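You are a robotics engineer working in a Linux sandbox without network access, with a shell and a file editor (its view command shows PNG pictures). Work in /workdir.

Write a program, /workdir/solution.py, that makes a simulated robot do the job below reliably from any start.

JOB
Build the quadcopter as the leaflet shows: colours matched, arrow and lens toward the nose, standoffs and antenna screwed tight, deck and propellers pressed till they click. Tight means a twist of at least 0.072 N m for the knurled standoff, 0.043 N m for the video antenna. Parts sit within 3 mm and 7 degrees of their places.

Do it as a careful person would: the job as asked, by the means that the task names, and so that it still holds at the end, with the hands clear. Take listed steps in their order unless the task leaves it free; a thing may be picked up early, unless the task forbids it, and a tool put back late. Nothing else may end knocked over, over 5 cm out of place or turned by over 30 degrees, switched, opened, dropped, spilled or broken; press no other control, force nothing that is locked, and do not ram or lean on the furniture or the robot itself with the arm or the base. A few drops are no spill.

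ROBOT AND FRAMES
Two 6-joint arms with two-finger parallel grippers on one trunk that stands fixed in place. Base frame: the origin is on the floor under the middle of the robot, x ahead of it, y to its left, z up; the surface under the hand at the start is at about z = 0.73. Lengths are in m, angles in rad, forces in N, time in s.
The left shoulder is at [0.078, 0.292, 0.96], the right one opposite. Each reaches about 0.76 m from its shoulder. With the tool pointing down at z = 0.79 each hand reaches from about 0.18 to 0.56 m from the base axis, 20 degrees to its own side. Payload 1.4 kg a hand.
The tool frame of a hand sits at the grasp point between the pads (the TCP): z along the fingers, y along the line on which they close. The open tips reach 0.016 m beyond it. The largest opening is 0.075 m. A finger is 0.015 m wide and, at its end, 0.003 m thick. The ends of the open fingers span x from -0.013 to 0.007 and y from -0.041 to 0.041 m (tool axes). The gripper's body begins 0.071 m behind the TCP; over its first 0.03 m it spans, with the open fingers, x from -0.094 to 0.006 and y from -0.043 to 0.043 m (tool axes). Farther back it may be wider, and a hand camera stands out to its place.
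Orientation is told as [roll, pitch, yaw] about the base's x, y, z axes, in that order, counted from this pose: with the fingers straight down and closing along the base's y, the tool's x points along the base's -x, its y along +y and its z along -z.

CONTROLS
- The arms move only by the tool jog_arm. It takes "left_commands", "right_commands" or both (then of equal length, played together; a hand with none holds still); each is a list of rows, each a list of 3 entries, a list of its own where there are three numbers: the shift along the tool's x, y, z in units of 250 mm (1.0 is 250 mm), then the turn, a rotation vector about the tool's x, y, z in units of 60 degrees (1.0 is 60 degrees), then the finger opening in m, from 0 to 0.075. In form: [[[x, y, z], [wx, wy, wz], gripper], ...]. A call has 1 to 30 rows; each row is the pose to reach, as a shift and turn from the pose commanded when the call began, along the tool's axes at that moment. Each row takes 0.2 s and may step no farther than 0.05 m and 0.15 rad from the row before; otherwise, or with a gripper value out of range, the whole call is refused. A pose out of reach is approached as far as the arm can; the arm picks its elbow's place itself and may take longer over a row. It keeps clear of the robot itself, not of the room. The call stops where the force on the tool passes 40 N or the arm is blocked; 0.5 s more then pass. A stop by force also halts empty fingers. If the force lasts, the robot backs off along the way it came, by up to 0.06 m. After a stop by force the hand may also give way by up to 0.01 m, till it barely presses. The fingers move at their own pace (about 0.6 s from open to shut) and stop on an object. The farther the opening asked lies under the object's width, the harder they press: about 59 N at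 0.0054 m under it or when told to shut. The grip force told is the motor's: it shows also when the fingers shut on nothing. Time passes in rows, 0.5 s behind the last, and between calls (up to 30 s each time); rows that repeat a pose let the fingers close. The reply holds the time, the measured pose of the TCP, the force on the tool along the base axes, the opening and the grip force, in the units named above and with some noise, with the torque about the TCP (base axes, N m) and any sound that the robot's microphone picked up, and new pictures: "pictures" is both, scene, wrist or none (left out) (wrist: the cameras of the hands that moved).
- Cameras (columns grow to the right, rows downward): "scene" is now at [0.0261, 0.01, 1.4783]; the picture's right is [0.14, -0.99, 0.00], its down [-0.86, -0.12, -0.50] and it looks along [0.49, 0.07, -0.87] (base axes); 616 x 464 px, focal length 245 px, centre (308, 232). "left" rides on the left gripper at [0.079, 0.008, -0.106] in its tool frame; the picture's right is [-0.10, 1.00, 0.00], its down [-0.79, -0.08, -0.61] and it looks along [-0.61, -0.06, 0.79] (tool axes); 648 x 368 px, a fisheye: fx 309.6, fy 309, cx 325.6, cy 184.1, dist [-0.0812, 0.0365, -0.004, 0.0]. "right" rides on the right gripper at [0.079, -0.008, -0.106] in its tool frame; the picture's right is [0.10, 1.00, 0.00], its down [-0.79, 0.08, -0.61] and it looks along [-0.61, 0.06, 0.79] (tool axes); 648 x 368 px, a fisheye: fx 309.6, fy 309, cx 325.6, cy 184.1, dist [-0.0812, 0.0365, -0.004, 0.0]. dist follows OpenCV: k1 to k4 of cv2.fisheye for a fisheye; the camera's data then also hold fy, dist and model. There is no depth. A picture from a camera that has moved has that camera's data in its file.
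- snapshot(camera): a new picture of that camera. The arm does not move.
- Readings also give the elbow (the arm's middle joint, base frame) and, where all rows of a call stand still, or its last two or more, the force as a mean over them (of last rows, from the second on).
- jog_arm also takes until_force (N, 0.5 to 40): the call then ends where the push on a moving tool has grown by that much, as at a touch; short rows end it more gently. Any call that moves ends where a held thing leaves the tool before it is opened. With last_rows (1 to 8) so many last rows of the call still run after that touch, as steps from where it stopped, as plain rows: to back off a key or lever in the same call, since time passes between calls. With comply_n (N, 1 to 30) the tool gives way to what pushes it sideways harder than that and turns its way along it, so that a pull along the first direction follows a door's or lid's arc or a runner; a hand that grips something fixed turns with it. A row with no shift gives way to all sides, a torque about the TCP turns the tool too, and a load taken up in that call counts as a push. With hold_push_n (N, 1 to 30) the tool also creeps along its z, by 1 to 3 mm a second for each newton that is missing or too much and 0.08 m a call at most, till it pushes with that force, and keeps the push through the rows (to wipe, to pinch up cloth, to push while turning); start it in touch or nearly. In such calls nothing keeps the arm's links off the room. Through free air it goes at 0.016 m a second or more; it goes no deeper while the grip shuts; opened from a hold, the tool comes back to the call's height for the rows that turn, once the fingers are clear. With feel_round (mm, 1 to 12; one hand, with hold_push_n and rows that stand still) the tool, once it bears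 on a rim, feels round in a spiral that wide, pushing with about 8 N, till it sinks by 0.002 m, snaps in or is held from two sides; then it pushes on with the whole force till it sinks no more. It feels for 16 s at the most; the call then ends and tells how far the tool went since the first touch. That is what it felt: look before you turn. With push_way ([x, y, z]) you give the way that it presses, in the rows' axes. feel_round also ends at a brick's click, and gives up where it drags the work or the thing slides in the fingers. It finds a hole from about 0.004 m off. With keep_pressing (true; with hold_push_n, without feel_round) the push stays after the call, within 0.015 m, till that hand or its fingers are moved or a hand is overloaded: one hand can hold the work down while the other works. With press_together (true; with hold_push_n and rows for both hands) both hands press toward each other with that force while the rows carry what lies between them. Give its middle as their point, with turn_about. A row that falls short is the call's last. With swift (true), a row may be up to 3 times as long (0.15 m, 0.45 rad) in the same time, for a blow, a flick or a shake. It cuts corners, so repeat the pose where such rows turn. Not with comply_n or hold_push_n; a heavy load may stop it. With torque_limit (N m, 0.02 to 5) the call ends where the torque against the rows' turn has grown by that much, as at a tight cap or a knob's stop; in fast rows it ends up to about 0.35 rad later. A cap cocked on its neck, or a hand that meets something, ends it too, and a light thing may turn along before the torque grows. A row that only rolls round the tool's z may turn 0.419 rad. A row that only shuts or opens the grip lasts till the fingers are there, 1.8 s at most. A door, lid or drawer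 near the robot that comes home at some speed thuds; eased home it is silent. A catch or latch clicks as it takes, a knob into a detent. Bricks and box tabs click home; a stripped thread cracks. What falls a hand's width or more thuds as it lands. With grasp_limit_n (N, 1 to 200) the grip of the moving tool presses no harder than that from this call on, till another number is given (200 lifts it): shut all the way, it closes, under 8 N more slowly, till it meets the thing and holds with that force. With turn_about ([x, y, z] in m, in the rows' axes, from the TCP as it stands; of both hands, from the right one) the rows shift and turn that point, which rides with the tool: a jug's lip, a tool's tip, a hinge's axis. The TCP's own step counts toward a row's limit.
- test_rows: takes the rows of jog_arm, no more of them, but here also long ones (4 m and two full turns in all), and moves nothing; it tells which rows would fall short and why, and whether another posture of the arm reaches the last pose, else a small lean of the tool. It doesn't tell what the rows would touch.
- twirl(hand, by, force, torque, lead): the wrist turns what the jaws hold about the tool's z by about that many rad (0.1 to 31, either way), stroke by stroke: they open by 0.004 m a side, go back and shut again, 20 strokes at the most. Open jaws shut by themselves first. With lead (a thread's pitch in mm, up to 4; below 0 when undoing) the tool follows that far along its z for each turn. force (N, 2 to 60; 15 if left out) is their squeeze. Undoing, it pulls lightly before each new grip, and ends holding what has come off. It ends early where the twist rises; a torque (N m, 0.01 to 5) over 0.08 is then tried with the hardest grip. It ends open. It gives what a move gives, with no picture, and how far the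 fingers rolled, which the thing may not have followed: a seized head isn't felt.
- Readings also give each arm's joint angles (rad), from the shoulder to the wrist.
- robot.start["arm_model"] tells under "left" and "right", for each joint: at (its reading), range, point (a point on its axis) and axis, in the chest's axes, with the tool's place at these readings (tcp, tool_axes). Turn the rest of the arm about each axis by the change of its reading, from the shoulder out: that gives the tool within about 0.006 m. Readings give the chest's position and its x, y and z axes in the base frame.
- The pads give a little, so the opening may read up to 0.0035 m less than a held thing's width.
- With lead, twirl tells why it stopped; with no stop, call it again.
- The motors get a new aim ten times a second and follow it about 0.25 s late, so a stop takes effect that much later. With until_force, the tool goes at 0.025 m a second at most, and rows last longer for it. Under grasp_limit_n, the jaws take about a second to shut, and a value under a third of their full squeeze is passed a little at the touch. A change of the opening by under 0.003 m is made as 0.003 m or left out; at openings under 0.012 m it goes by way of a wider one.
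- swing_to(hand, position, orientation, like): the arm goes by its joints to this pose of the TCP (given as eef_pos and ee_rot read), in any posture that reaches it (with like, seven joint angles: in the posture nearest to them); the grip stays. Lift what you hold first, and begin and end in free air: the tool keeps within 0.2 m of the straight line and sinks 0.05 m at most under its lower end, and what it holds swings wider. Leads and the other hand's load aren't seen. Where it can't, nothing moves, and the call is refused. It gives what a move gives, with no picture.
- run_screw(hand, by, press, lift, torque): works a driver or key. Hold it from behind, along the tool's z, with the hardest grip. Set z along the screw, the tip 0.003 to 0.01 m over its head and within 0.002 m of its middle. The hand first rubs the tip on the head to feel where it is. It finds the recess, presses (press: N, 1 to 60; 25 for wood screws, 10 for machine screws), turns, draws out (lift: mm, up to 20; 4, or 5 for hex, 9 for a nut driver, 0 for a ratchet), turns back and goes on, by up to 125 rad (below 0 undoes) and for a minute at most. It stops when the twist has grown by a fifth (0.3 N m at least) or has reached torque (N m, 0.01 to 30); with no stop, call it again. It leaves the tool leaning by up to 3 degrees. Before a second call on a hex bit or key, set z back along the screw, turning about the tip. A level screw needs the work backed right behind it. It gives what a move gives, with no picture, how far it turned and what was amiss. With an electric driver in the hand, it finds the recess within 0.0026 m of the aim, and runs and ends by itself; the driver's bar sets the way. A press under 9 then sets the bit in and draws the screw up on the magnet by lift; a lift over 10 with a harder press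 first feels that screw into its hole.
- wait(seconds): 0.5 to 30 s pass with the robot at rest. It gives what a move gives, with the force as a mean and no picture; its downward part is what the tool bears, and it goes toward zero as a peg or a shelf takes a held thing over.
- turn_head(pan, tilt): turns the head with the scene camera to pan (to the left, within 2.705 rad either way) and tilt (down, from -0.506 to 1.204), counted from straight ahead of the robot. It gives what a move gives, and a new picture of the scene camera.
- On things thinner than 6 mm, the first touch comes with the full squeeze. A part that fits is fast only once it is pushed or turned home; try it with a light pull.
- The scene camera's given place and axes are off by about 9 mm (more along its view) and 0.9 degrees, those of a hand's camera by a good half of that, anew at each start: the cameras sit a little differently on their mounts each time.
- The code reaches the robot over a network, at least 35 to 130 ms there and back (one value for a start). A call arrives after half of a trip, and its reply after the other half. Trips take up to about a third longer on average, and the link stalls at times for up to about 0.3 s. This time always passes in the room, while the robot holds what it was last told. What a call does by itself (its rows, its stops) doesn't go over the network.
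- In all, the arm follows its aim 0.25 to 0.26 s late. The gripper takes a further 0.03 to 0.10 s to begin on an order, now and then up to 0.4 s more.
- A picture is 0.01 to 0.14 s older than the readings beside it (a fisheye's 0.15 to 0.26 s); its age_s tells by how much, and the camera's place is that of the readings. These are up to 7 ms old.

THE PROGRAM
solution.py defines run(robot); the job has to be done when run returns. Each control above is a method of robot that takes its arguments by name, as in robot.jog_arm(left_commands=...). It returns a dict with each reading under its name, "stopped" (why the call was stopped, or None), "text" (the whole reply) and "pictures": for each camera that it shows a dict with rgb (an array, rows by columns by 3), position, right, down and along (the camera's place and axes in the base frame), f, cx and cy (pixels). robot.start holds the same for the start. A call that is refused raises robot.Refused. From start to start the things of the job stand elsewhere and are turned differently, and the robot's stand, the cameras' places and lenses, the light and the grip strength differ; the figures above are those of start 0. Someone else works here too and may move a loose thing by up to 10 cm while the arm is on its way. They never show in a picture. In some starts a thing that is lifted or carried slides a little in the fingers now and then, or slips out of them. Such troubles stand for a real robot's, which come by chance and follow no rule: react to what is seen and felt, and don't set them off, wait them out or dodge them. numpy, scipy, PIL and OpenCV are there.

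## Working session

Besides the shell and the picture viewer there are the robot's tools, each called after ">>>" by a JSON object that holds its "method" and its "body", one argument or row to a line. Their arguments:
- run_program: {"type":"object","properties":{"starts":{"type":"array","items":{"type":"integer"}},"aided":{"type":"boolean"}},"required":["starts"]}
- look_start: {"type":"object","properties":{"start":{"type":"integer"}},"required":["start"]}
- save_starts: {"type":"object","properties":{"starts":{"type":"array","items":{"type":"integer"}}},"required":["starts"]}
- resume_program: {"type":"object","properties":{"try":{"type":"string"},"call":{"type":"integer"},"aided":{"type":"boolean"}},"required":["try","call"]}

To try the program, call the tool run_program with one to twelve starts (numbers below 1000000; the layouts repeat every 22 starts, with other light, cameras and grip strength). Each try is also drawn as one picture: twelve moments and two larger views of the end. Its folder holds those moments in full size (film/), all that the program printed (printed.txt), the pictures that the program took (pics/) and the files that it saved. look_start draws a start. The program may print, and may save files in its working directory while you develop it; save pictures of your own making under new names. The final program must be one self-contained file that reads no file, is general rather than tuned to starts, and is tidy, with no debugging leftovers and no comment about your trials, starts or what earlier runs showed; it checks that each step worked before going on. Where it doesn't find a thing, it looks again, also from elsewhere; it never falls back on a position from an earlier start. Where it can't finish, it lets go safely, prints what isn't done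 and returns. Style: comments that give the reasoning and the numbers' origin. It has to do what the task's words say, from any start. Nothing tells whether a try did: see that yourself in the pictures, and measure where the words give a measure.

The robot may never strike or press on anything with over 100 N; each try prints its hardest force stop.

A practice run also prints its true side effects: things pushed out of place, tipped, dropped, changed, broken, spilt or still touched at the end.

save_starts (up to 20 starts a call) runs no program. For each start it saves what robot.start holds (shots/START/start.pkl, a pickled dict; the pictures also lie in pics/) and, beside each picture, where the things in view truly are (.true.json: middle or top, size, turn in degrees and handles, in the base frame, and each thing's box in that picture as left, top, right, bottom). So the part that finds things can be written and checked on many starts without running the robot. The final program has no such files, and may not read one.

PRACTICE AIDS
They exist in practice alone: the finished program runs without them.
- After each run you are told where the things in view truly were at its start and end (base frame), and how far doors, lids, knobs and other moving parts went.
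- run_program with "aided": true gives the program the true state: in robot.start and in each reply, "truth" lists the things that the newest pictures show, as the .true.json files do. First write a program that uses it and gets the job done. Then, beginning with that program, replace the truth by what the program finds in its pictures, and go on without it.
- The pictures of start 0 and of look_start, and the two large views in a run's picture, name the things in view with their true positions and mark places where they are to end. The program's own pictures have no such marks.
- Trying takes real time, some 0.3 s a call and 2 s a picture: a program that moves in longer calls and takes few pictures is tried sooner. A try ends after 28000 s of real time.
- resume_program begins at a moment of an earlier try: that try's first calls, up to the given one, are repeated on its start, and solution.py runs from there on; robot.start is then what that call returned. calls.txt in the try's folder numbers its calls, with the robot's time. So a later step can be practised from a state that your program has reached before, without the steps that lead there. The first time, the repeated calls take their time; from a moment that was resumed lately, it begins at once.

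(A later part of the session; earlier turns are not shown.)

```bash
cd /workdir; cat src/j_world.py
```

```text
# ---------------------------------------------------------------------------
# What is known of the hands and the things.
# ---------------------------------------------------------------------------

STILL = np.zeros((6, 6))


def evidence(S, information, pull):
    """The log likelihood of a measurement of errors with the covariance S."""
    A = np.eye(6) + S @ information
    return (pull @ np.linalg.solve(A, S @ pull) - np.linalg.slogdet(A)[1]) / 2


def spins(kind):
    """The turns about its z that leave a thing the same."""
    return rot_z(np.linspace(0, 2 * np.pi, SYMMETRY.get(kind, 1), endpoint=False))


class World:
    def __init__(self, arms):
        self.belief = Belief()
        self.hands = [Hand(self.belief, arm) for arm in arms]
        self.things = [Thing(self.belief, kind) for kind, count in KINDS.items() for _ in range(count)]
        self.frame, self.leaflet = self.all("frame")[0], Thing(self.belief, "leaflet")
        self.table = self.site = None

    def all(self, kind):
        return [thing for thing in self.things if thing.kind == kind]

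    def known(self, *but):
        return [thing for thing in self.things + [self.leaflet] if thing.found and thing not in but]

    def other(self, hand):
        return self.hands[hand is self.hands[0]]

    def ground(self, *but):
        half = SHAPES["table"].high[:2] + (0.1, 0.15)
        ground = Ground([piece for thing in self.known(*but) for piece in thing.pieces()], self.table[:2] - half, self.table[:2] + half)
        ground.wall_in(self.table)
        return ground

    def fit(self, body, picture, pieces, others, slack, maybe=STILL, least=GOOD):
        """Fits the pieces, which move with the body, and takes the result in if it is good.
        maybe: how far the body would have gone if something has moved it."""
        T = body.pose
        H = body.motion(T[:3, 3]) - picture.hand.camera.motion(T[:3, 3])
        S = H @ self.belief.P @ H.T
        fit = Fit(picture, pieces, others, T, S + slack + maybe)
        if fit.quality > least:
            # Shapes and lenses aren't exact, however many edge points there are. The outline's size
            # is only true to half a pixel, which for a small thing leaves its distance and its tilt open.
            sight, off = fit.edges.points.mean(axis=0) - picture.eye, 0.5 / norm(fit.edges.uv.std(axis=0))
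            floor = spread(0.1, 0.1, *[max(0.25, 0.7 * off / DEG)] * 2)
            floor[:3, :3] += np.outer(sight, sight) * max(0.004, off) ** 2
            middle = lever(T[:3, 3] - fit.edges.points.mean(axis=0))
            floor = middle @ floor @ middle.T
            less = np.linalg.inv(np.eye(6) + fit.information @ floor)
            measured = less @ fit.information, less @ fit.pull
            fit.shifted = evidence(S + maybe, *measured) > evidence(S, *measured) + 1.5
            if fit.shifted:
                body.loosen(maybe)
            self.belief.update(H, *measured)
        return fit

    def observe_fingers(self, picture):
        picture.recall()
        hand = picture.hand
        others = [piece for thing in self.known() if norm(thing.middle - hand.pose[:3, 3]) < 0.12 for piece in thing.pieces()]
        return self.fit(hand, picture, hand.pieces()[:2], hand.pieces()[2:] + others, spread(0.5, 0.5, 0.1, 0.1))

    def find_fingers(self, hand, pictures):
        """A camera may sit 20 mm off along its view, and a fit that starts 10 mm off holds on to one finger only."""
        before, tries = self.belief.save(), []
        for along in np.arange(-21, 22, 7) * MM:
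            self.belief.restore(before)
            hand.camera.local = hand.camera.local @ pose(None, (0, 0, along))
            tries.append((sum(self.observe_fingers(picture).quality for picture in pictures) - abs(along), self.belief.save()))
        self.belief.restore(max(tries, key=lambda entry: entry[0])[1])

    def observe(self, thing, picture, maybe=STILL, least=GOOD):
        """The frame is fitted along with what is built on it, save the arms and propellers, which have play."""
        picture.recall()
        along = [other for other in self.load(thing) if not other.kind.startswith(("red", "blue"))]
        near = [other for other in self.known(thing, *along)
                if norm(other.middle - thing.middle) < other.shape.radius + thing.shape.radius + 0.06]
        others = [piece for body in near + [picture.hand] for piece in body.pieces()] + picture.beside
        pieces = [piece for body in [thing] + along for piece in body.pieces()]
        return self.fit(thing, picture, pieces, others, spread(0.5, 0.5, 0.3, 0.3), maybe, least)

    def follow(self, thing, picture, maybe):
        """How well the thing is seen about where it is believed to be, or a few times as far from there as maybe;
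        0 if it isn't. Close to the expected place a poorer fit will do."""
        before = self.belief.save()
        quality = self.observe(thing, picture, maybe, FAIR).quality
        if quality < GOOD + 0.05:
            near = self.belief.save()
            self.belief.restore(before)
            farther = self.observe(thing, picture, 12 * maybe).quality
            if farther > max(quality + 0.04, GOOD):
                return farther
            self.belief.restore(near)
        return quality * (quality > FAIR)

    def views(self, thing, pictures):
        """The pictures that show most of the thing from near enough, the best first."""
        points = apply(thing.pose, thing.shape.points[thing.shape.rank < 40 / len(thing.shape.rank)])
        worth = []
        for picture in pictures:
            picture.recall()
            uv = picture.project(points[None])
            share = (picture.lens.shows(uv) * sample(picture.free(), uv, cv2.INTER_NEAREST)).mean()
            distance = norm(picture.eye - thing.middle)
            worth.append(share / distance ** 2 if share > 0.45 and distance < 0.55 + thing.shape.radius else 0)
        return [pictures[i] for i in np.argsort(worth)[::-1] if worth[i]]

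    def appraise(self, thing, T, covariance, pictures):
        """Tries the thing at T, and tells how well the best of these pictures bear that out."""
        thing.put(thing.parent, T, covariance)
        views = self.views(thing, pictures)[:3] if len(pictures) > 1 else pictures
        qualities = sorted(self.observe(thing, picture).quality for picture in views)[-2:]
        return np.mean(qualities) if qualities else 0.0

    def choose(self, thing, poses, covariance, pictures, sure=1.0, least=GOOD):
        """Puts the thing at the one of these poses that the pictures show best, if any is good."""
        before, best, quality = self.belief.save(), None, least
        for T in poses:
            self.belief.restore(before)
            appraised = self.appraise(thing, T, covariance, pictures)
            if appraised > quality:
                best, quality = self.belief.save(), appraised
            if quality > sure:
                break
        self.belief.restore(best or before)
        return quality if best else 0.0

    def load(self, thing):
        """What is built on the thing."""
        return [other for other in self.known() if other.built] if thing is self.frame else []

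    def whole(self, thing):
        """The thing's shape with all that is built on it."""
        parts = [(other.shape, inv(thing.pose) @ other.pose) for other in self.load(thing)]
        solids = [turned(solid, T[:3, :3], T[:3, 3] / MM) for shape, T in parts for solid in shape.solids]
        return Shape(thing.shape.solids + solids, 8) if solids else thing.shape

    def search(self, thing, chart, turns, least, count=8):
        """Looks all over the chart for the thing, lying in one of the given ways. The best places are kept as hints."""
        pictures, known, shape = [view[0] for view in chart.views], self.known(thing, *self.load(thing)), self.whole(thing)
        places = sorted((place for R in turns for place in chart.places(thing.kind, shape, R, known, count)), key=lambda place: -place[0])
        poses = [T for score, T in places[:count] if score > places[0][0] - 0.2]
        thing.attach(None)
        several, before, ranked = len(pictures) > 1, self.belief.save(), []
        covariance = spread(3, 3, 3, max(4, 0.2 / thing.shape.radius)) if several else spread(20, 0.5, 0.7, 6)
        if thing.kind in FIXED:
            covariance = spread(5, 0.7, 0.1, 3)
        for T in poses:
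            ranked.append((self.appraise(thing, self.onto_others(thing, T, known), covariance, pictures), thing.pose))
            self.belief.restore(before)
            if ranked[-1][0] > SURE + 0.04:
                break
        ranked.sort(key=lambda entry: -entry[0])
        best, quality = None, least
        for appraised, T in ranked[:3 if least < SURE and several else 1]:
            for variants in (self.turns_of, self.leans_of)[:1 + (several and thing.kind not in FIXED)]:
                if appraised > 0.3 and quality <= SURE and (variants == self.turns_of or appraised < SURE):
                    self.belief.restore(before)
                    appraised = self.choose(thing, [T] + variants(thing, T), covariance, pictures, 1.0, 0.3)
                    T = thing.pose
            if appraised > quality and quality <= SURE:
                best, quality = self.belief.save(), appraised
        self.belief.restore(best or before)
        thing.hints = [apply(T, thing.shape.middle) for _, T in ranked[:2]]
        if best:
            thing.quality, thing.found, thing.stud = quality, True, 0.0
            if thing.kind == "standoff":
                self.tell_ends(thing, self.views(thing, pictures)[:5])
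        return thing.found

    def onto_others(self, thing, T, others):
        """The pose on the table, raised onto what is known to lie there."""
        x, y, _ = apply(T, thing.shape.points[thing.shape.rank < 60 / len(thing.shape.rank)]).T
        near = [other for other in others if norm(other.middle - T[:3, 3]) < other.shape.radius + 2 * thing.shape.radius]
        tops = np.max([TABLE + 0 * x] + [heights(other.shape, other.pose, x, y)[0] for other in near], axis=0)
        return T if thing.kind in FIXED or thing is self.frame else raised(T, np.percentile(tops, 60) - TABLE)

    def turns_of(self, thing, T):
        n, centre = TURNS.get(thing.kind, 1), pose(None, apply(T, thing.shape.middle))
        angles = np.arange(1, n) * 2 * np.pi / n / SYMMETRY.get(thing.kind, 1)
        return [centre @ pose(rot_z(a)) @ inv(centre) @ T for a in angles]

    def leans_of(self, thing, T):
        """Poses with one side, or all of it, up on something about 10 mm high, and poses rolled about its x."""
        lean, middle = 0.008 / thing.shape.radius, apply(T, thing.shape.middle)
        turns = [rot_of(lean * np.array([np.cos(a), np.sin(a), 0])) @ T[:3, :3] for a in np.arange(6) * np.pi / 3]
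        turns += [T[:3, :3] @ rot_x(a * DEG) for a in (-36, -18, 18, 36) if thing.kind.endswith(("arm", "propeller"))]
        return [raised(T, 0.009)] + [shifted(resting(thing.shape, R), (*middle[:2], TABLE)) for R in turns]

    def tell_ends(self, standoff, pictures):
        """Turns a standoff end for end if its stud is at the other one. The steel has nearly the table's colour, but
        from the side it is a ridge, and on the end face it is brighter than the brass, where the bore is darker."""
        middle, axis = apply(standoff.pose, (0, 0, 0.015)), standoff.pose[:3, 2]
        for picture in pictures:
            picture.recall()
            sight = middle - picture.eye
            for way in (1, -1):
                along, across = way * np.array([15, 17, 18, 19, 20]) * MM, np.array([-1, 0, 1, -4.3, -3.5, 3.5, 4.3]) * MM
                points = middle + along[:, None, None] * axis + across[:, None] * unit(np.cross(axis, sight))
                colour = sample(picture.colour, picture.project(points))
                ridge, facing = colour[:, :3].mean(axis=1) - colour[:, 3:].mean(axis=1), -way * axis @ unit(sight)
                signs = (np.clip(facing / 0.4, 0, 1) * ridge[0, 0]
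                         + max(1 - abs(facing) / 0.5, 0) * (np.abs(ridge[1:, 0]) - 2 * ridge[1:, 2]).mean())
                standoff.stud += way * np.clip(signs, -0.3, 0.3) * 0.3 / norm(sight)
        if standoff.stud < 0:
            standoff.stud *= -1
            standoff.local = standoff.local @ pose(rot_y(np.pi), (0, 0, 0.03))

    def overlapping(self, thing):
        """The other things that are over or under this one."""
        x, y, _ = apply(thing.pose, thing.shape.points[thing.shape.rank < 150 / len(thing.shape.rank)]).T
        return [other for other in self.known(thing, *self.load(thing)) if norm(other.middle - thing.middle) < other.shape.radius + thing.shape.radius
                and (heights(other.shape, other.pose, x, y)[0] > 0).any()]

    def bottom(self, thing):
        """The height of the thing's underside beneath its middle."""
        return TABLE - self.unrest(thing)[0]

    def unrest(self, thing):
        """How far the thing would have to rise and tip to rest on the bare table."""
        T = thing.pose
        downs = np.vstack([spins(thing.kind) @ -R[2] for R in rests(thing.kind)])
        down = downs[np.argmin(downs @ T[2, :3])]
        height = ((thing.shape.corners - thing.shape.middle) @ down).max()
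        return np.r_[TABLE + height - thing.middle[2], vector_of(swing(T[:3, :3] @ down, -UP))[:2]]

    def propped(self, thing):
        """Whether a loose thing seems to lie on something that isn't known."""
        return thing.kind not in FIXED and not thing.built and self.bottom(thing) > TABLE + 0.003 and not self.overlapping(thing)

    def lay(self, thing):
        """A thing that seems to rest on the bare table in one of its stable ways does so exactly."""
        miss = self.unrest(thing)
        H, noise = thing.motion(thing.middle)[2:5], np.diag(np.array([0.3 * MM, 0.3 * DEG, 0.3 * DEG]) ** 2)
        if miss @ np.linalg.solve(H @ self.belief.P @ H.T + 9 * noise, miss) < 20 and not self.overlapping(thing):
            self.belief.update(H, np.linalg.inv(noise), np.linalg.solve(noise, miss))

    def calibrate(self, pictures):
        """Sets the hands' errors by things that are easy to tell and lie flat, found in single pictures."""
        for hand in self.hands:
            own, cells = [picture for picture in pictures if picture.hand is hand], []
            for picture in own:
                picture.recall()
                cells.append(picture.small[picture.bare(0.33, 0.62, 0.42)])
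            cells = np.vstack(cells)
            hand.white = np.median(cells / cells.mean(axis=1, keepdims=True), axis=0).astype(np.float32)
            self.find_fingers(hand, [picture.develop() for picture in own[:2]])
        for picture in pictures:
            self.observe_fingers(picture.develop())
            chart, seen = None, 0
            for thing in sorted(self.things, key=lambda thing: not thing.found):
                if thing.found:
                    seen += bool(self.views(thing, [picture])) and self.observe(thing, picture).quality > GOOD
                elif thing.kind in LANDMARKS and seen < 3:
                    chart = chart or Chart([picture], picture.eye[:2] - (0.15, 0.33), picture.eye[:2] + (0.4, 0.33))
                    seen += self.search(thing, chart, rests(thing.kind)[:1], GOOD + 0.04, 1)

    def take_stock(self, pictures):
        self.calibrate(pictures)
        chart = Chart(pictures)
        self.table = chart.table()
        chart.bound(self.table)
        for thing in self.things:
            thing.found, thing.quality = False, 0.0
        self.leaflet.put(None, find_leaflet(pictures), STILL)
        self.leaflet.found = True
        self.gather(self.things, chart)

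    def gather(self, things, chart):
        """Looks for these things. Sure finds come first, so that no poorer look-alike takes their places.
        One that was seen before may have fallen and lie in any way."""
        for least in (SURE, GOOD + 0.04):
            for thing in things:
                ways = rests(thing.kind)
                usual, fallen = [ways[thing.kind == "standoff"]], thing.quality and thing is not self.frame
                if not thing.found and (least == SURE or not fallen):
                    self.search(thing, chart, usual, least)
                if not thing.found and fallen:
                    self.search(thing, chart, ways, least, 12)
        for thing in things:
            if thing.found:
                self.lay(thing)

    def review(self, pictures, chart):
        """Checks the loose things that the pictures show, and looks for all that are missing."""
        chart.bound(self.table)
        doubted = []
        for thing in self.known():
            views = self.views(thing, pictures)[:3] if thing.kind not in FIXED and not thing.built else []
            if len(views) > 1 and not sum(self.follow(thing, picture, NUDGED) for picture in views):
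                thing.found = False
                doubted.append(thing)
        self.gather([thing for thing in self.things if not thing.found and thing.kind not in FIXED], chart)
        for thing in doubted:  # what isn't seen anywhere else may just be hidden
            thing.found = True
```

```bash
cd /workdir; cat src/m_handle.py; cat src/aa_paint.py
```

```text
# ---------------------------------------------------------------------------
# Picking things up and setting them down.
# ---------------------------------------------------------------------------

NUDGED = spread(4, 0, 0, 3)  # how far a touch may push a thing on the table


class Handler(Driver):
    def __init__(self, robot):
        super().__init__(robot)
        self.shunned = []  # grips that have failed: the thing, the hand and the tool's pose
        self.troubled = False
        self.sweeps = 0  # how often the whole table has been looked over again

    def planner(self, thing):
        return Planner(self.world, thing, [(hand, T) for other, hand, T in self.shunned if other is thing])

    def sight(self, thing, picture):
        """Makes sure that the thing lies about where it is believed to, and faces the way that it seemed to from afar."""
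        quality = self.world.follow(thing, picture, NUDGED)
        if quality < SURE and thing.kind in ("flight controller", "nose camera", "receiver"):
            turns = self.world.turns_of(thing, thing.pose)
            quality = self.world.choose(thing, turns, spread(2, 0.5, 1, 5), [picture], 1.0, max(quality + 0.1, GOOD)) or quality
        if not quality:
            thing.found = False
            raise Trouble("the " + thing.kind + " isn't where it was")
        if thing.kind == "standoff":
            self.world.tell_ends(thing, [picture])

    def grips_it(self, hand):
        return hand.width - 0.006 < hand.gap < hand.width + 0.003

    def slip(self, hand):
        """How a thing may slide between the pads: mostly downward, and turning the more the farther its weight hangs out."""
        thing, across, pad = hand.held, hand.pose[:3, 1], apply(hand.pose, PAD_MIDDLE)
        down, out = UP - across * across[2], norm((apply(thing.pose, centre_of_mass(thing.shape)) - pad)[:2])
        slides = np.outer(down, down) * 0.003 ** 2 + (np.eye(3) - np.outer(across, across)) * 0.001 ** 2
        turns = np.outer(across, across) * (min(2 + 0.4 * out / MM, 8) * DEG) ** 2
        A = lever(thing.pose[:3, 3] - pad)
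        return A @ (block_diag(slides, turns) + spread(0.2, 0.2, 0.5, 0.5)) @ A.T

    def check_hold(self, hand, picture):
        """Makes sure that the thing is still in the fingers, and finds out whether it has slid or swung. It is often
        too dark there to be seen well, so it counts as unmoved unless another pose fits clearly better."""
        thing, world = hand.held, self.world
        if not self.grips_it(hand):
            raise Trouble("the " + thing.kind + " has slipped out")
        if thing.kind.endswith("propeller"):  # it is held by its round hub
            thing.loosen(twice(thing.pose[:3, :3]) @ spread(0, 0, 0, 5) @ twice(thing.pose[:3, :3]).T)
        slip, pad = self.slip(hand), hand.pose @ pose(None, PAD_MIDDLE)
        quality = world.observe(thing, picture, slip, GOOD + 0.05).quality
        if quality < GOOD + 0.05:
            poses = [pad @ pose(rot_y(a * DEG)) @ inv(pad) @ thing.pose for a in (0, -20, 20, -40, 40, -65, 65)]
            if not world.choose(thing, poses, 4 * slip, [picture], 1.0, max(quality + 0.18, GOOD + 0.05)) and quality < 0.2:
                raise Trouble("the " + thing.kind + " isn't in the fingers as it was")

    def opening_at(self, T, width):
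        """As wide as there is room for, since the arm now and then lands 3 or 4 mm off its aim."""
        spares = SPARE + np.arange(4) * 0.0015
        gaps = np.minimum(width + 2 * spares, WIDEST)
        return gaps[np.argmin(self.world.ground().cramp(np.tile(T, (len(gaps), 1, 1)), gaps) - spares / 0.01)]

    def approach(self, thing, weigh):
        """Hovers over the thing as weigh(planner) plans to grip it, and returns that plan. A loose thing that has
        no good grip where it lies is first raked to a better place."""
        for _ in range(9):
            planner, planned = self.planner(thing), thing.pose
            loose = thing.kind != "antenna" and not any(other.built or other is self.world.frame for other in self.world.overlapping(thing))
            plan = planner.rake() if loose and planner.at_rest().cost > 13 else Plan()
            plan = plan if np.isfinite(plan.cost) else weigh(planner)
            if not np.isfinite(plan.cost):
                raise Trouble("no grip fits the " + thing.kind)
            hand = plan.hand
            self.park(self.world.other(hand))
            hand.arm.opening = self.opening_at(planned @ plan.grip, plan.width) if plan.width else RAKE_GAP
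            self.travel(hand, raised(planned @ plan.grip, HOVER))
            self.sight(thing, self.look(hand))
            change = step_between(planned @ plan.grip, thing.pose @ plan.grip)
            if norm(change[:3]) < 0.005 and norm(change[3:]) < 8 * DEG:
                if plan.width:
                    return plan
                self.rake(hand, thing, plan.grip, plan.goal[:3, 3] - planned[:3, 3])
        raise Trouble("the " + thing.kind + " can't be got at")

    def rake(self, hand, thing, grip, by):
        """A light push keeps the fingers down. The thing may turn or stay behind, so it is then looked for anew."""
        T = thing.pose @ grip
        self.shunned.append((thing, hand, T))
        self.close_in(hand, raised(T, 0.015))
        self.descend(hand, T, 0.002)
        start = pose(T[:3, :3], hand.pose[:3, 3])
        self.lean_on(hand, 2)
        thing.local, thing.found = shifted(thing.pose, by), False
        self.push_along(hand, straight(start, shifted(start, by), 0.005), 2)
        self.ease(hand)
        self.rise(hand, HOVER)
        self.find(thing)

    def grasp(self, thing, weigh):
        plan = self.approach(thing, weigh)
        hand, T = plan.hand, thing.pose @ plan.grip
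        # What is too flat to be held above the table is held with the fingertips on it.
        flat = apply(T, SKIN[:, :3])[:, 2].min() < TABLE + 0.0013
        x, y, z = apply(T, [(x, y, 0.016) for x in (-0.007, 0, 0.006) for y in np.linspace(-0.5, 0.5, 9) * plan.width]).T
        self.shunned.append((thing, hand, T))
        self.close_in(hand, raised(T, np.clip((heights(thing.shape, thing.pose, x, y)[0] - z).max() + 0.003, 0.008, 0.022)))
        if self.descend(hand, raised(T, -0.0015 * flat), 0.0015 + 0.001 * flat) > 0.003 + 0.0015 * flat:
            raise Trouble("a finger met something at the " + thing.kind)
        hand.width = plan.width
        self.set_fingers(hand, 0)
        if not self.grips_it(hand):
            self.set_fingers(hand, plan.width + 2 * SPARE)
            raise Trouble("the fingers missed the " + thing.kind)
        self.shunned.pop()
        # The pads have centred the thing and squared it.
        thing.attach(hand)
        contact = apply(plan.grip, PAD_MIDDLE)
        R = swing(thing.local[:3, :3] @ plan.grip[:3, 1], np.array([0, 1.0, 0])) @ thing.local[:3, :3]
        thing.local = pose(R, apply(thing.local, contact) * (1, 0, 1) - R @ contact)
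        thing.loosen(spread(0.8, 0.3, 1, 1.5))
        hand.held = thing
        return plan

    def pick(self, thing, weigh):
        plan = self.grasp(thing, weigh)
        self.rise(plan.hand, HOVER)
        if not self.grips_it(plan.hand):
            raise Trouble("the " + thing.kind + " has slipped out")
        return plan

    def let_go(self, hand, onto=None):
        """Opens the fingers a little and lifts them off."""
        thing, hand.held = hand.held, None
        thing.attach(onto)
        self.set_fingers(hand, hand.width + 2 * RELEASE + 0.002)
        self.rise(hand, HOVER)

    def set_down(self, hand, goal):
        thing = hand.held
        self.travel(hand, raised(goal, HOVER) @ inv(thing.local))
        self.check_hold(hand, self.look(hand))
        self.close_in(hand, raised(goal, 0.007) @ inv(thing.local))
        self.descend(hand, raised(goal, -0.002) @ inv(thing.local), 0.003)
        self.ease(hand)
        self.let_go(hand)
        thing.loosen(spread(1, 1.5, 2, 2))
        self.world.lay(thing)
        self.sight(thing, self.look(hand))

    def put_aside(self, thing):
        plan = self.pick(thing, Planner.aside)
        self.set_down(plan.hand, plan.goal)

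    def uncover(self, thing):
        for other in self.world.overlapping(thing):
            if other.kind not in FIXED and not other.built and other is not self.world.frame and self.world.bottom(other) > self.world.bottom(thing):
                self.put_aside(other)

    def fetch(self, thing, targets):
        """Takes the thing in a grip that suits one of the targets, setting it down on the way as needed."""
        self.uncover(thing)
        for _ in range(5):
            plan = self.pick(thing, lambda planner: planner.onto(targets))
            if plan.number is not None:
                return plan
            self.set_down(plan.hand, plan.goal)
        raise Trouble("no grip takes the " + thing.kind + " to its place")

    def recover(self):
        """After trouble: ends with both hands empty and above all things."""
        for hand in self.hands if self.troubled else []:
            thing = hand.held
            if thing and (thing.built or not self.grips_it(hand)):
                hand.held, thing.found = None, thing.built
                thing.attach(thing.place[0] if thing.built else None)
            if not hand.held and not hand.arm.opening:
                self.set_fingers(hand, hand.gap + 2 * SPARE)
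            if hand.pose[2, 3] < TABLE + 0.1:
                self.rise(hand, HOVER)
            if hand.held:
                self.lay_down(hand)
        self.troubled = False

    def lay_down(self, hand):
        """Sets down what the hand holds at a free spot, however it hangs; failing that, right where it is."""
        thing = hand.held
        with suppress(Trouble):
            plan = self.planner(thing).from_hand(hand)
            if np.isfinite(plan.cost):
                self.set_down(hand, plan.goal)
        if hand.held and self.grips_it(hand):
            points, ground = np.vstack([apply(thing.pose, thing.shape.points), apply(hand.pose, SKIN[:, :3])]), self.world.ground(thing)
            with suppress(Trouble):
                self.descend(hand, raised(hand.pose, (TABLE + ground.top[ground.cells(points)] * 1e-4 - points[:, 2]).max()), 0.003)
            self.ease(hand)
        if hand.held:
            self.let_go(hand)
            thing.found = False

    def look_around(self, at):
        """Pictures of a place on the table in three different postures, from 0.18 m or as near as a hand gets."""
        at, world = np.r_[at[:2], TABLE], self.world
        yaws, leans, ranges = (v.ravel() for v in np.meshgrid(np.arange(24) * 15 * DEG, np.array([15, 0, -15, -30, -45]) * DEG, [0.18, 0.26, 0.34]))
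        turns = rot_z(yaws) @ rot_y(leans) @ DOWN
        tools, ground = pose(turns, at - ranges[:, None] * turns[:, :, 2]), world.ground()
        cramp = ground.cramp(tools, 0.04) + leaning(tools) + (ranges - 0.18) / 0.02
        costs = {hand: cramp + posture(world, ground, hand, tools, 0.04) for hand in self.hands}
        hand, pictures = min(costs, key=lambda hand: np.minimum(np.sort(costs[hand])[:20], 30).sum()), []
        self.park(world.other(hand))
        hand.arm.opening, cost = 0.04, costs[hand]
        while len(pictures) < 3 and np.isfinite(cost.min()):
            self.travel(hand, tools[cost.argmin()])
            pictures.append(self.look(hand))
            cost = cost + 8 * np.maximum(1 - np.abs(wrap(yaws - yaws[cost.argmin()])) / (80 * DEG), 0)
        return pictures

    def look_everywhere(self, shift=0.0):
        for hand in self.hands:
            self.park(hand)
            hand.arm.opening = WIDEST
        pictures = [picture.develop() for picture in self.survey(shift)]
        self.review(pictures, Chart(pictures))

    def look_at(self, at):
        pictures = self.look_around(at)
        if pictures:
            self.review(pictures, Chart(pictures, at[:2] - 0.22, at[:2] + 0.22))

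    def review(self, pictures, chart):
        self.world.review(pictures, chart)
        self.present()

    def find(self, thing):
        """Looks for a missing thing: where it last was, under things that don't lie flat, all over the table,
        and closely at the places that looked most like it."""
        world = self.world
        if not thing.found and thing.quality:
            self.look_at(thing.middle)
        for other in world.known(world.frame):
            if not thing.found and not thing.quality and world.propped(other):
                at = other.middle
                self.put_aside(other)
                self.look_at(at)
        if not thing.found:
            self.sweeps += 1
            self.look_everywhere(0.03 * (-1) ** (self.sweeps + 1))
        for at in thing.hints:
            if not thing.found:
                self.look_at(at)
        if not thing.found:
            raise Trouble("the " + thing.kind + " is nowhere to be seen")


# ---------------------------------------------------------------------------
# Colours relative to the table's: log brightness of upper and of side faces and
# its spread; hue as red - green and green - blue, and its spread along and across.
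# ---------------------------------------------------------------------------

PAINTS = {
    "table": (0.05, -0.25, 0.10, 0.000, 0.000, 0.020, 0.020),
    "black": (-0.86, -1.06, 0.21, -0.020, -0.090, 0.045, 0.030),
    "orange": (-0.35, -0.66, 0.22, 0.470, 0.280, 0.130, 0.035),
    "red": (-0.47, -0.80, 0.22, 0.660, -0.005, 0.180, 0.035),
    "blue": (-0.33, -0.67, 0.20, -0.220, -0.590, 0.140, 0.030),
    "steel": (-0.05, -0.30, 0.35, -0.020, -0.090, 0.070, 0.090),
    "brass": (-0.20, -0.40, 0.22, 0.170, 0.420, 0.090, 0.020),
    "grey": (-0.02, -0.25, 0.11, -0.050, -0.116, 0.022, 0.012),
    "green": (-0.62, -0.75, 0.18, -0.360, 0.200, 0.110, 0.050),
    "purple": (-0.29, -0.60, 0.17, 0.105, -0.560, 0.140, 0.022),
    "white": (0.36, -0.10, 0.13, -0.032, -0.078, 0.020, 0.012),
    "yellow": (-0.10, -0.35, 0.18, 0.150, 0.550, 0.100, 0.020),
    "teal": (-0.29, -0.45, 0.18, -0.460, 0.035, 0.110, 0.030),
    "hole": (-1.00, -1.50, 0.30, -0.010, -0.030, 0.050, 0.035),
    "finger": (-0.85, -1.05, 0.28, -0.025, -0.070, 0.040, 0.020),
    "slate": (-0.50, -0.74, 0.22, -0.050, 0.010, 0.060, 0.050),
    "chip": (-0.98, -1.00, 0.20, -0.250, 0.090, 0.120, 0.040),
    "pad": (-0.30, -0.40, 0.18, -0.010, 0.310, 0.070, 0.080),
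    "pack": (-0.52, -0.88, 0.14, -0.023, -0.065, 0.036, 0.016),
    "print": (0.32, 0.05, 0.18, -0.026, -0.048, 0.022, 0.012),
    "label": (0.48, 0.20, 0.16, -0.034, -0.125, 0.050, 0.025),
}
PAINT_NO = {name: i for i, name in enumerate(PAINTS)}
```

```bash
cd /workdir; cat src/n_build.py
```

```text
# ---------------------------------------------------------------------------
# Building, in the leaflet's order.
# ---------------------------------------------------------------------------

STEPS = ["red arm", "blue arm", "clamp plate", "standoff", "power board", "flight controller", "receiver", "nose camera",
         "antenna", "deck", "battery", "red propeller", "blue propeller"]
PRESSED = ("deck", "red propeller", "blue propeller")
# How far these stand above their places till they are pressed or screwed home (mm).
PROUD = {"deck": 1.2, "red propeller": 1.2, "blue propeller": 1.2, "standoff": 3, "antenna": 2}
# For what is screwed: the turn that takes it home (rad; threads of 4 and 3 turns), and the grip (N), the push (N) and
# the twist (N m) of the last stroke. These twists are about 1.5 times what the task asks.
THREADS = {"standoff": (25.5, FULL, 10, 0.1), "antenna": (19.6, 28, 6, 0.07)}
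LIGHT = 12  # a grip (N) that slips on a screw that is home, before the frame turns along
# Where a hole may truly be, around where it is seen. The arm lands 0.7 mm off its aim, by chance.
SPOTS = np.stack(np.meshgrid(*[np.arange(-4, 4.1, 0.25) * MM] * 2), axis=-1).reshape(-1, 2)
LANDING = np.exp(-(distances(SPOTS, SPOTS) / 0.0013) ** 2)


class Builder(Handler):
    task = None  # the thing that is being built in

    def set_up(self):
        self.world.take_stock(self.survey())
        self.present()

    def build(self):
        """Does step after step. After trouble it looks again and goes on from how things are. Tells what is left undone."""
        for number, kind in enumerate(STEPS):
            for _ in range(6 + 5 * KINDS[kind]):
                if not all(thing.fast for thing in self.world.all(kind)):
                    self.attempt(self.advance, kind)
            if not all(thing.fast for thing in self.world.all(kind)):
                return STEPS[number:]
        return []

    def attempt(self, step, *arguments):
        try:
            self.recover()
            step(*arguments)
        except Exception as trouble:  # also a refused call; whatever it is, the hands must end safe
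            print("Trying again:", trouble)
            self.troubled = True
            return False
        for hand in self.hands:
            hand.arm.wary = 0.0
        return True

    def insist(self, step):
        return any(self.attempt(step) for _ in range(3))

    def advance(self, kind):
        """Puts one thing of that kind in its place and makes it fast."""
        world = self.world
        self.find(world.frame)
        if world.site is None or norm(step_between(world.frame.pose, world.site) * np.repeat([1, 0.1], 3)) > 0.02:
            self.place_frame()
        if self.task is None or self.task.fast:
            self.task = min((thing for thing in world.all(kind) if not thing.fast), key=lambda thing: (not thing.found, norm(thing.middle - world.frame.middle)))
        thing = self.task
        self.find(thing)
        if not thing.built:
            self.install(thing)
        if not thing.fast:
            (self.screw if kind in SCREWED else self.press_again)(thing)

    def make_room(self, site):
        world = self.world
        loose = [thing for thing in world.known(world.frame) if thing.kind not in FIXED and not thing.built]
        for thing, room in zip(loose, list(rooms(world, site[None], loose))):
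            if room[0] < 0.011:
                self.uncover(thing)
                self.put_aside(thing)

    def place_frame(self):
        """Moves the frame to where it is best built on, unless something is on it already, and clears the table around it."""
        world = self.world
        sites, costs = choose_sites(world)
        stays = costs[0] <= costs.min() + 1 or world.load(world.frame)
        number = None if stays else self.planner(world.frame).onto(sites[1:], costs[1:]).number
        world.site = site = sites[0] if stays else sites[1 + (np.argmin(costs[1:]) if number is None else number)]
        try:
            self.make_room(site)
            if not stays:
                self.set_down(self.fetch(world.frame, site[None]).hand, site)
        finally:
            world.site = None
        world.site = world.frame.pose

    def seats(self, kind):
        """The free places for that kind: what bears each, and the pose on that."""
        bearer, places, _ = SEATS[kind]
        taken = [thing.middle for thing in self.world.all(kind) if thing.built]
        return [(body, place @ pose(R)) for body in self.world.all(bearer) for place in places for R in spins(kind)
                if all(norm(apply(body.pose @ place, SHAPES[kind].middle) - at) > 0.02 for at in taken)]

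    def inspect(self, hand, bearer):
        """Looks at the thing in the hand and at what is to bear it. From over the deck or a motor, little of the frame is seen."""
        picture = self.look(hand)
        if hand.held:
            self.check_hold(hand, picture)
        self.sight(self.world.frame if bearer.kind == "clamp plate" else bearer, picture)
        if bearer.kind == "clamp plate":
            self.world.observe(bearer, picture, spread(0.3, 0, 0, 1.5))
        return picture

    def thread(self, hand, bearer, place):
        """Gets the held thing onto its pins or into its socket: lowers it lightly, and if it doesn't sink home,
        lifts it and tries where the hole is likeliest to be after all the tries so far."""
        thing, lead = hand.held, SEATS[hand.held.kind][2] * MM

        def over(height, aside=(0, 0)):
            return shifted(bearer.pose @ place, (*aside, height)) @ inv(thing.local)

        self.travel(hand, over(lead + 0.022))
        self.inspect(hand, bearer)
        off = np.linalg.norm(SPOTS, axis=1)
        odds, drift = np.exp(-(off / 0.001) ** 2) + 0.05 * np.exp(-(off / 0.0028) ** 2), np.zeros(2)
        for hop in range(9):
            aim = SPOTS[np.argmax(LANDING @ odds)]
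            if hop:
                self.glide(hand, raised(hand.pose, lead + 0.008 - self.offset(thing, bearer, place)[2]), 0.008, free=False)
            if hop % 3 == 2:
                self.inspect(hand, bearer)
            self.close_in(hand, over(lead + 0.005, aim - drift))
            self.glide(hand, over(lead - 0.005, aim - drift), 0.003, free=False)
            landed = self.offset(thing, bearer, place)
            if landed[2] < lead - 0.0013 and self.lower(hand, bearer, place):
                return
            drift += 0.4 * (landed[:2] - aim)
            odds = odds * (1 - 0.85 * np.exp(-(distances(SPOTS, landed[None, :2])[:, 0] / 0.0009) ** 2))
        raise Trouble("the " + thing.kind + " doesn't go on")

    def offset(self, thing, bearer, place):
        return thing.pose[:3, 3] - (bearer.pose @ place)[:3, 3]

    def lower(self, hand, bearer, place):
        """Lowers the held thing for as long as it follows, the more boldly the farther it is in. Tells whether it got home."""
        thing = hand.held
        lead, rest = SEATS[thing.kind][2] * MM, PROUD.get(thing.kind, 0) * MM
        home = min(rest + 0.003, lead - 0.002)
        for _ in range(4):
            x, y, before = self.offset(thing, bearer, place)
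            aim = shifted(bearer.pose @ place, (x / 2, y / 2, max(2.5 * before - 1.5 * lead - 0.005, rest - 0.004)))
            self.glide(hand, aim @ inv(thing.local), 0.004, free=False)
            height = self.offset(thing, bearer, place)[2]
            if height < rest + 0.002 or height > before - 0.0015:
                break
        if home < height < lead - 0.004:
            self.lean_on(hand, 9)
            self.ease(hand)
        return self.offset(thing, bearer, place)[2] < home

    def press(self, hand):
        """Tells whether the held thing clicks; deck and propellers do at 12 to 18 N."""
        q, clicked = hand.q, False
        for force in (11, 19, 27, 33):
            reply = self.lean_on(hand, force, q)
            clicked = any(word in str(reply.get("heard")) for word in ("snap", "click"))
            if clicked or reply["short"] or norm(hand.pose[:3, 3] - hand.pose_at(q)[:3, 3]) > 0.009:
                break
        self.play({hand: np.linspace(hand.arm.aim, q, 4)[1:]}, 1)
        return clicked

    def press_again(self, thing):
        """A thing that sits right but hasn't clicked gets one more push. If that is silent too, it had clicked on the way down."""
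        hand = self.grasp(thing, Planner.at_rest).hand
        if not self.press(hand):
            print("No click was heard at the " + thing.kind)
        self.let_go(hand, thing.place[0])
        self.enter(thing, True)

    def on_screw(self, thing, yaws):
        """The tool's poses, with these headings, for turning the thing."""
        bearer, place = thing.place
        return pose(rot_z(yaws) @ DOWN, apply(bearer.pose @ place, (0, 0, SCREWED[thing.kind] * MM)) + 0.0165 * UP)

    def best_stroke(self, thing, gap):
        """The hand for a screw, and the heading at the start and the length of its longest clockwise stroke."""
        yaws, ground, strokes = np.arange(72) * -5 * DEG, self.world.ground(thing), []
        tools = self.on_screw(thing, yaws)
        cramp = np.minimum(ground.cramp(tools, gap), 8)
        for hand in self.hands:
            parked = norm(hand.q - hand.arm.parked) < 0.1
            cost = np.minimum(posture(self.world, ground, hand, tools, gap) + cramp + 0.7 * parked, 1e6)
            strokes += [(cost[np.arange(i, i + n + 1) % 72].sum() - 10 * n, hand, yaws[i], n * 5 * DEG) for i in range(72) for n in range(4, 43)]
        cost, *stroke = min(strokes, key=lambda stroke: stroke[0])
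        if cost > 1e5:
            raise Trouble("no hand can turn the " + thing.kind)
        return stroke

    def screw(self, thing):
        """Turns the thing home in strokes with a light grip, then tightens it with a firm one. Only the rise of the twist tells
        that it is tight; without that, more strokes follow."""
        needed, squeeze, push, twist = THREADS[thing.kind]
        bearer, hand_width = thing.place[0], PINCHES[thing.kind][0][2] * MM
        gap = hand_width + 2 * SPARE + 0.002
        hand, first, longest = self.best_stroke(thing, gap)
        hand.width, hand.arm.opening = hand_width, gap
        self.park(self.world.other(hand))
        self.travel(hand, raised(self.on_screw(thing, first), 0.03))
        self.inspect(hand, bearer)
        self.close_in(hand, self.on_screw(thing, first))
        for stroke in range(int(needed / longest) + 12):
            left = needed - thing.turned
            last = left < 0.01
            by = min(0.6, longest) if last else left / np.ceil(left / longest)
            if stroke % 2 or last:
                self.inspect(hand, bearer)
            if norm((hand.pose - self.on_screw(thing, first))[:3, 3]) > 0.0015:
                self.glide(hand, self.on_screw(thing, first), 0.004)
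            self.set_fingers(hand, 0, squeeze if last else LIGHT)
            if not self.grips_it(hand):
                thing.built = thing.found = False
                raise Trouble("the " + thing.kind + " isn't on its thread")
            reply = self.twist(hand, thing, by, push, torque_limit=twist) if last else self.twist(hand, thing, by, 4)
            tight = last and (reply["stopped"] or hand.arm.torque[2] > twist + 0.03)
            thing.turned += -longest if last else by
            self.ease(hand)
            self.set_fingers(hand, gap)
            bearer.loosen(spread(1, 0, 0, 3 if last else 1))
            if tight:
                self.enter(thing, True)
                self.rise(hand, HOVER)
                return
            heading = first - (first - yaw_of(hand.pose @ pose(DOWN)) + 0.5) % (2 * np.pi) + 0.5
            self.move({hand: hand.joints_for(self.on_screw(thing, np.linspace(heading, first, int(abs(first - heading) / 0.13) + 2)[1:]))})
        raise Trouble("the " + thing.kind + " doesn't get tight")

    def twist(self, hand, thing, by, force, **options):
        """Clockwise about the screw's axis, which the pads have centred."""
        axis = apply(inv(hand.pose), self.on_screw(thing, 0.0)[:3, 3]) * (1, 0, 1)
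        about, turns = pose(None, apply(hand.pose, axis)), np.linspace(0, -by, int(by / (0.06 if options else 0.13)) + 2)[1:]
        poses = about @ pose(rot_z(turns)) @ inv(about) @ hand.pose
        if options:  # the push mustn't count as twist
            self.lean_on(hand, force)
        return self.push_along(hand, poses, force, **options)

    def install(self, thing):
        seats = self.seats(thing.kind)
        plan = self.fetch(thing, np.array([bearer.pose @ place for bearer, place in seats]))
        hand, thing.place, thing.turned = plan.hand, seats[plan.number], 0.0
        self.thread(hand, *thing.place)
        thing.stud = 5.0  # a standoff that went on is surely the right way up
        clicked = thing.kind in PRESSED and self.press(hand)
        self.let_go(hand, thing.place[0])
        if clicked:
            self.enter(thing, True)
            return
        thing.loosen(spread(1, 1, 1.5, 1.5))
        picture = self.inspect(hand, thing.place[0])
        self.sight(thing, picture)
        if not self.sits(thing, *thing.place):
            raise Trouble("the " + thing.kind + " doesn't sit right")
        self.enter(thing, thing.kind not in PROUD)
        self.world.observe(thing, picture)

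    def sits(self, thing, bearer, place):
        """Whether the thing is seen in that place. One picture tells heights only to about 2 mm."""
        middle = pose(None, thing.shape.middle)
        seat = raised(bearer.pose @ place, PROUD.get(thing.kind, 0) * MM)
        miss = step_between(thing.pose @ middle, seat @ middle)
        free = thing.kind in SCREWED or thing.kind.endswith("propeller")  # to turn about its z
        turn = angle_between(thing.pose[:3, 2], seat[:3, 2]) if free else norm(miss[3:])
        return norm(miss[:3] * (1, 1, 0.65)) < 0.0035 and turn < 6.5 * DEG

    def enter(self, thing, fast):
        """Takes the thing as built in."""
        bearer, place = thing.place
        spin = yaw_of(inv(bearer.pose @ place) @ thing.pose) * thing.kind.endswith("propeller")
        thing.put(bearer, raised(bearer.pose @ place @ pose(rot_z(spin)), (not fast) * PROUD.get(thing.kind, 0) * MM), spread(0.3, 0.2, 0.3, 1.5))
        thing.found, thing.built, thing.fast = True, True, fast

    def review(self, pictures, chart):
        """A thing that has left the fingers over its place may have dropped into it."""
        super().review(pictures, chart)
        thing = self.task
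        if thing and thing.place and not thing.built:
            bearer, place = thing.place
            if not thing.found:
                thing.found = bool(self.world.choose(thing, [bearer.pose @ place], spread(1.5, 3, 3, 3), pictures))
                self.present()
            if thing.found and self.sits(thing, bearer, place):
                self.enter(thing, thing.kind not in PROUD)

    def confirm(self):
        """A last look from three sides at the things that lie loose in their places. One that is gone counts as not built in."""
        world = self.world
        pictures = self.look_around(world.frame.middle)
        if not sum(world.follow(world.frame, picture, NUDGED) for picture in pictures):
            world.frame.found = False
            self.find(world.frame)
            raise Trouble("the quadcopter has moved")
        for thing in world.all("receiver") + world.all("nose camera") + world.all("battery"):
            views = world.views(thing, pictures)
            if len(views) > 1 and not sum(world.follow(thing, picture, STILL) for picture in views):
                thing.found = thing.built = thing.fast = False
        self.present()

    def withdraw(self):
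        for hand in self.hands:
            self.park(hand)


def run(robot):
    builder = Builder(robot)
    undone = builder.build() if builder.insist(builder.set_up) else STEPS
    if not undone and builder.insist(builder.confirm):
        undone = builder.build()
    builder.insist(builder.withdraw)
    print("Not done: " + ", ".join(undone) if undone else "The quadcopter is built.")
```

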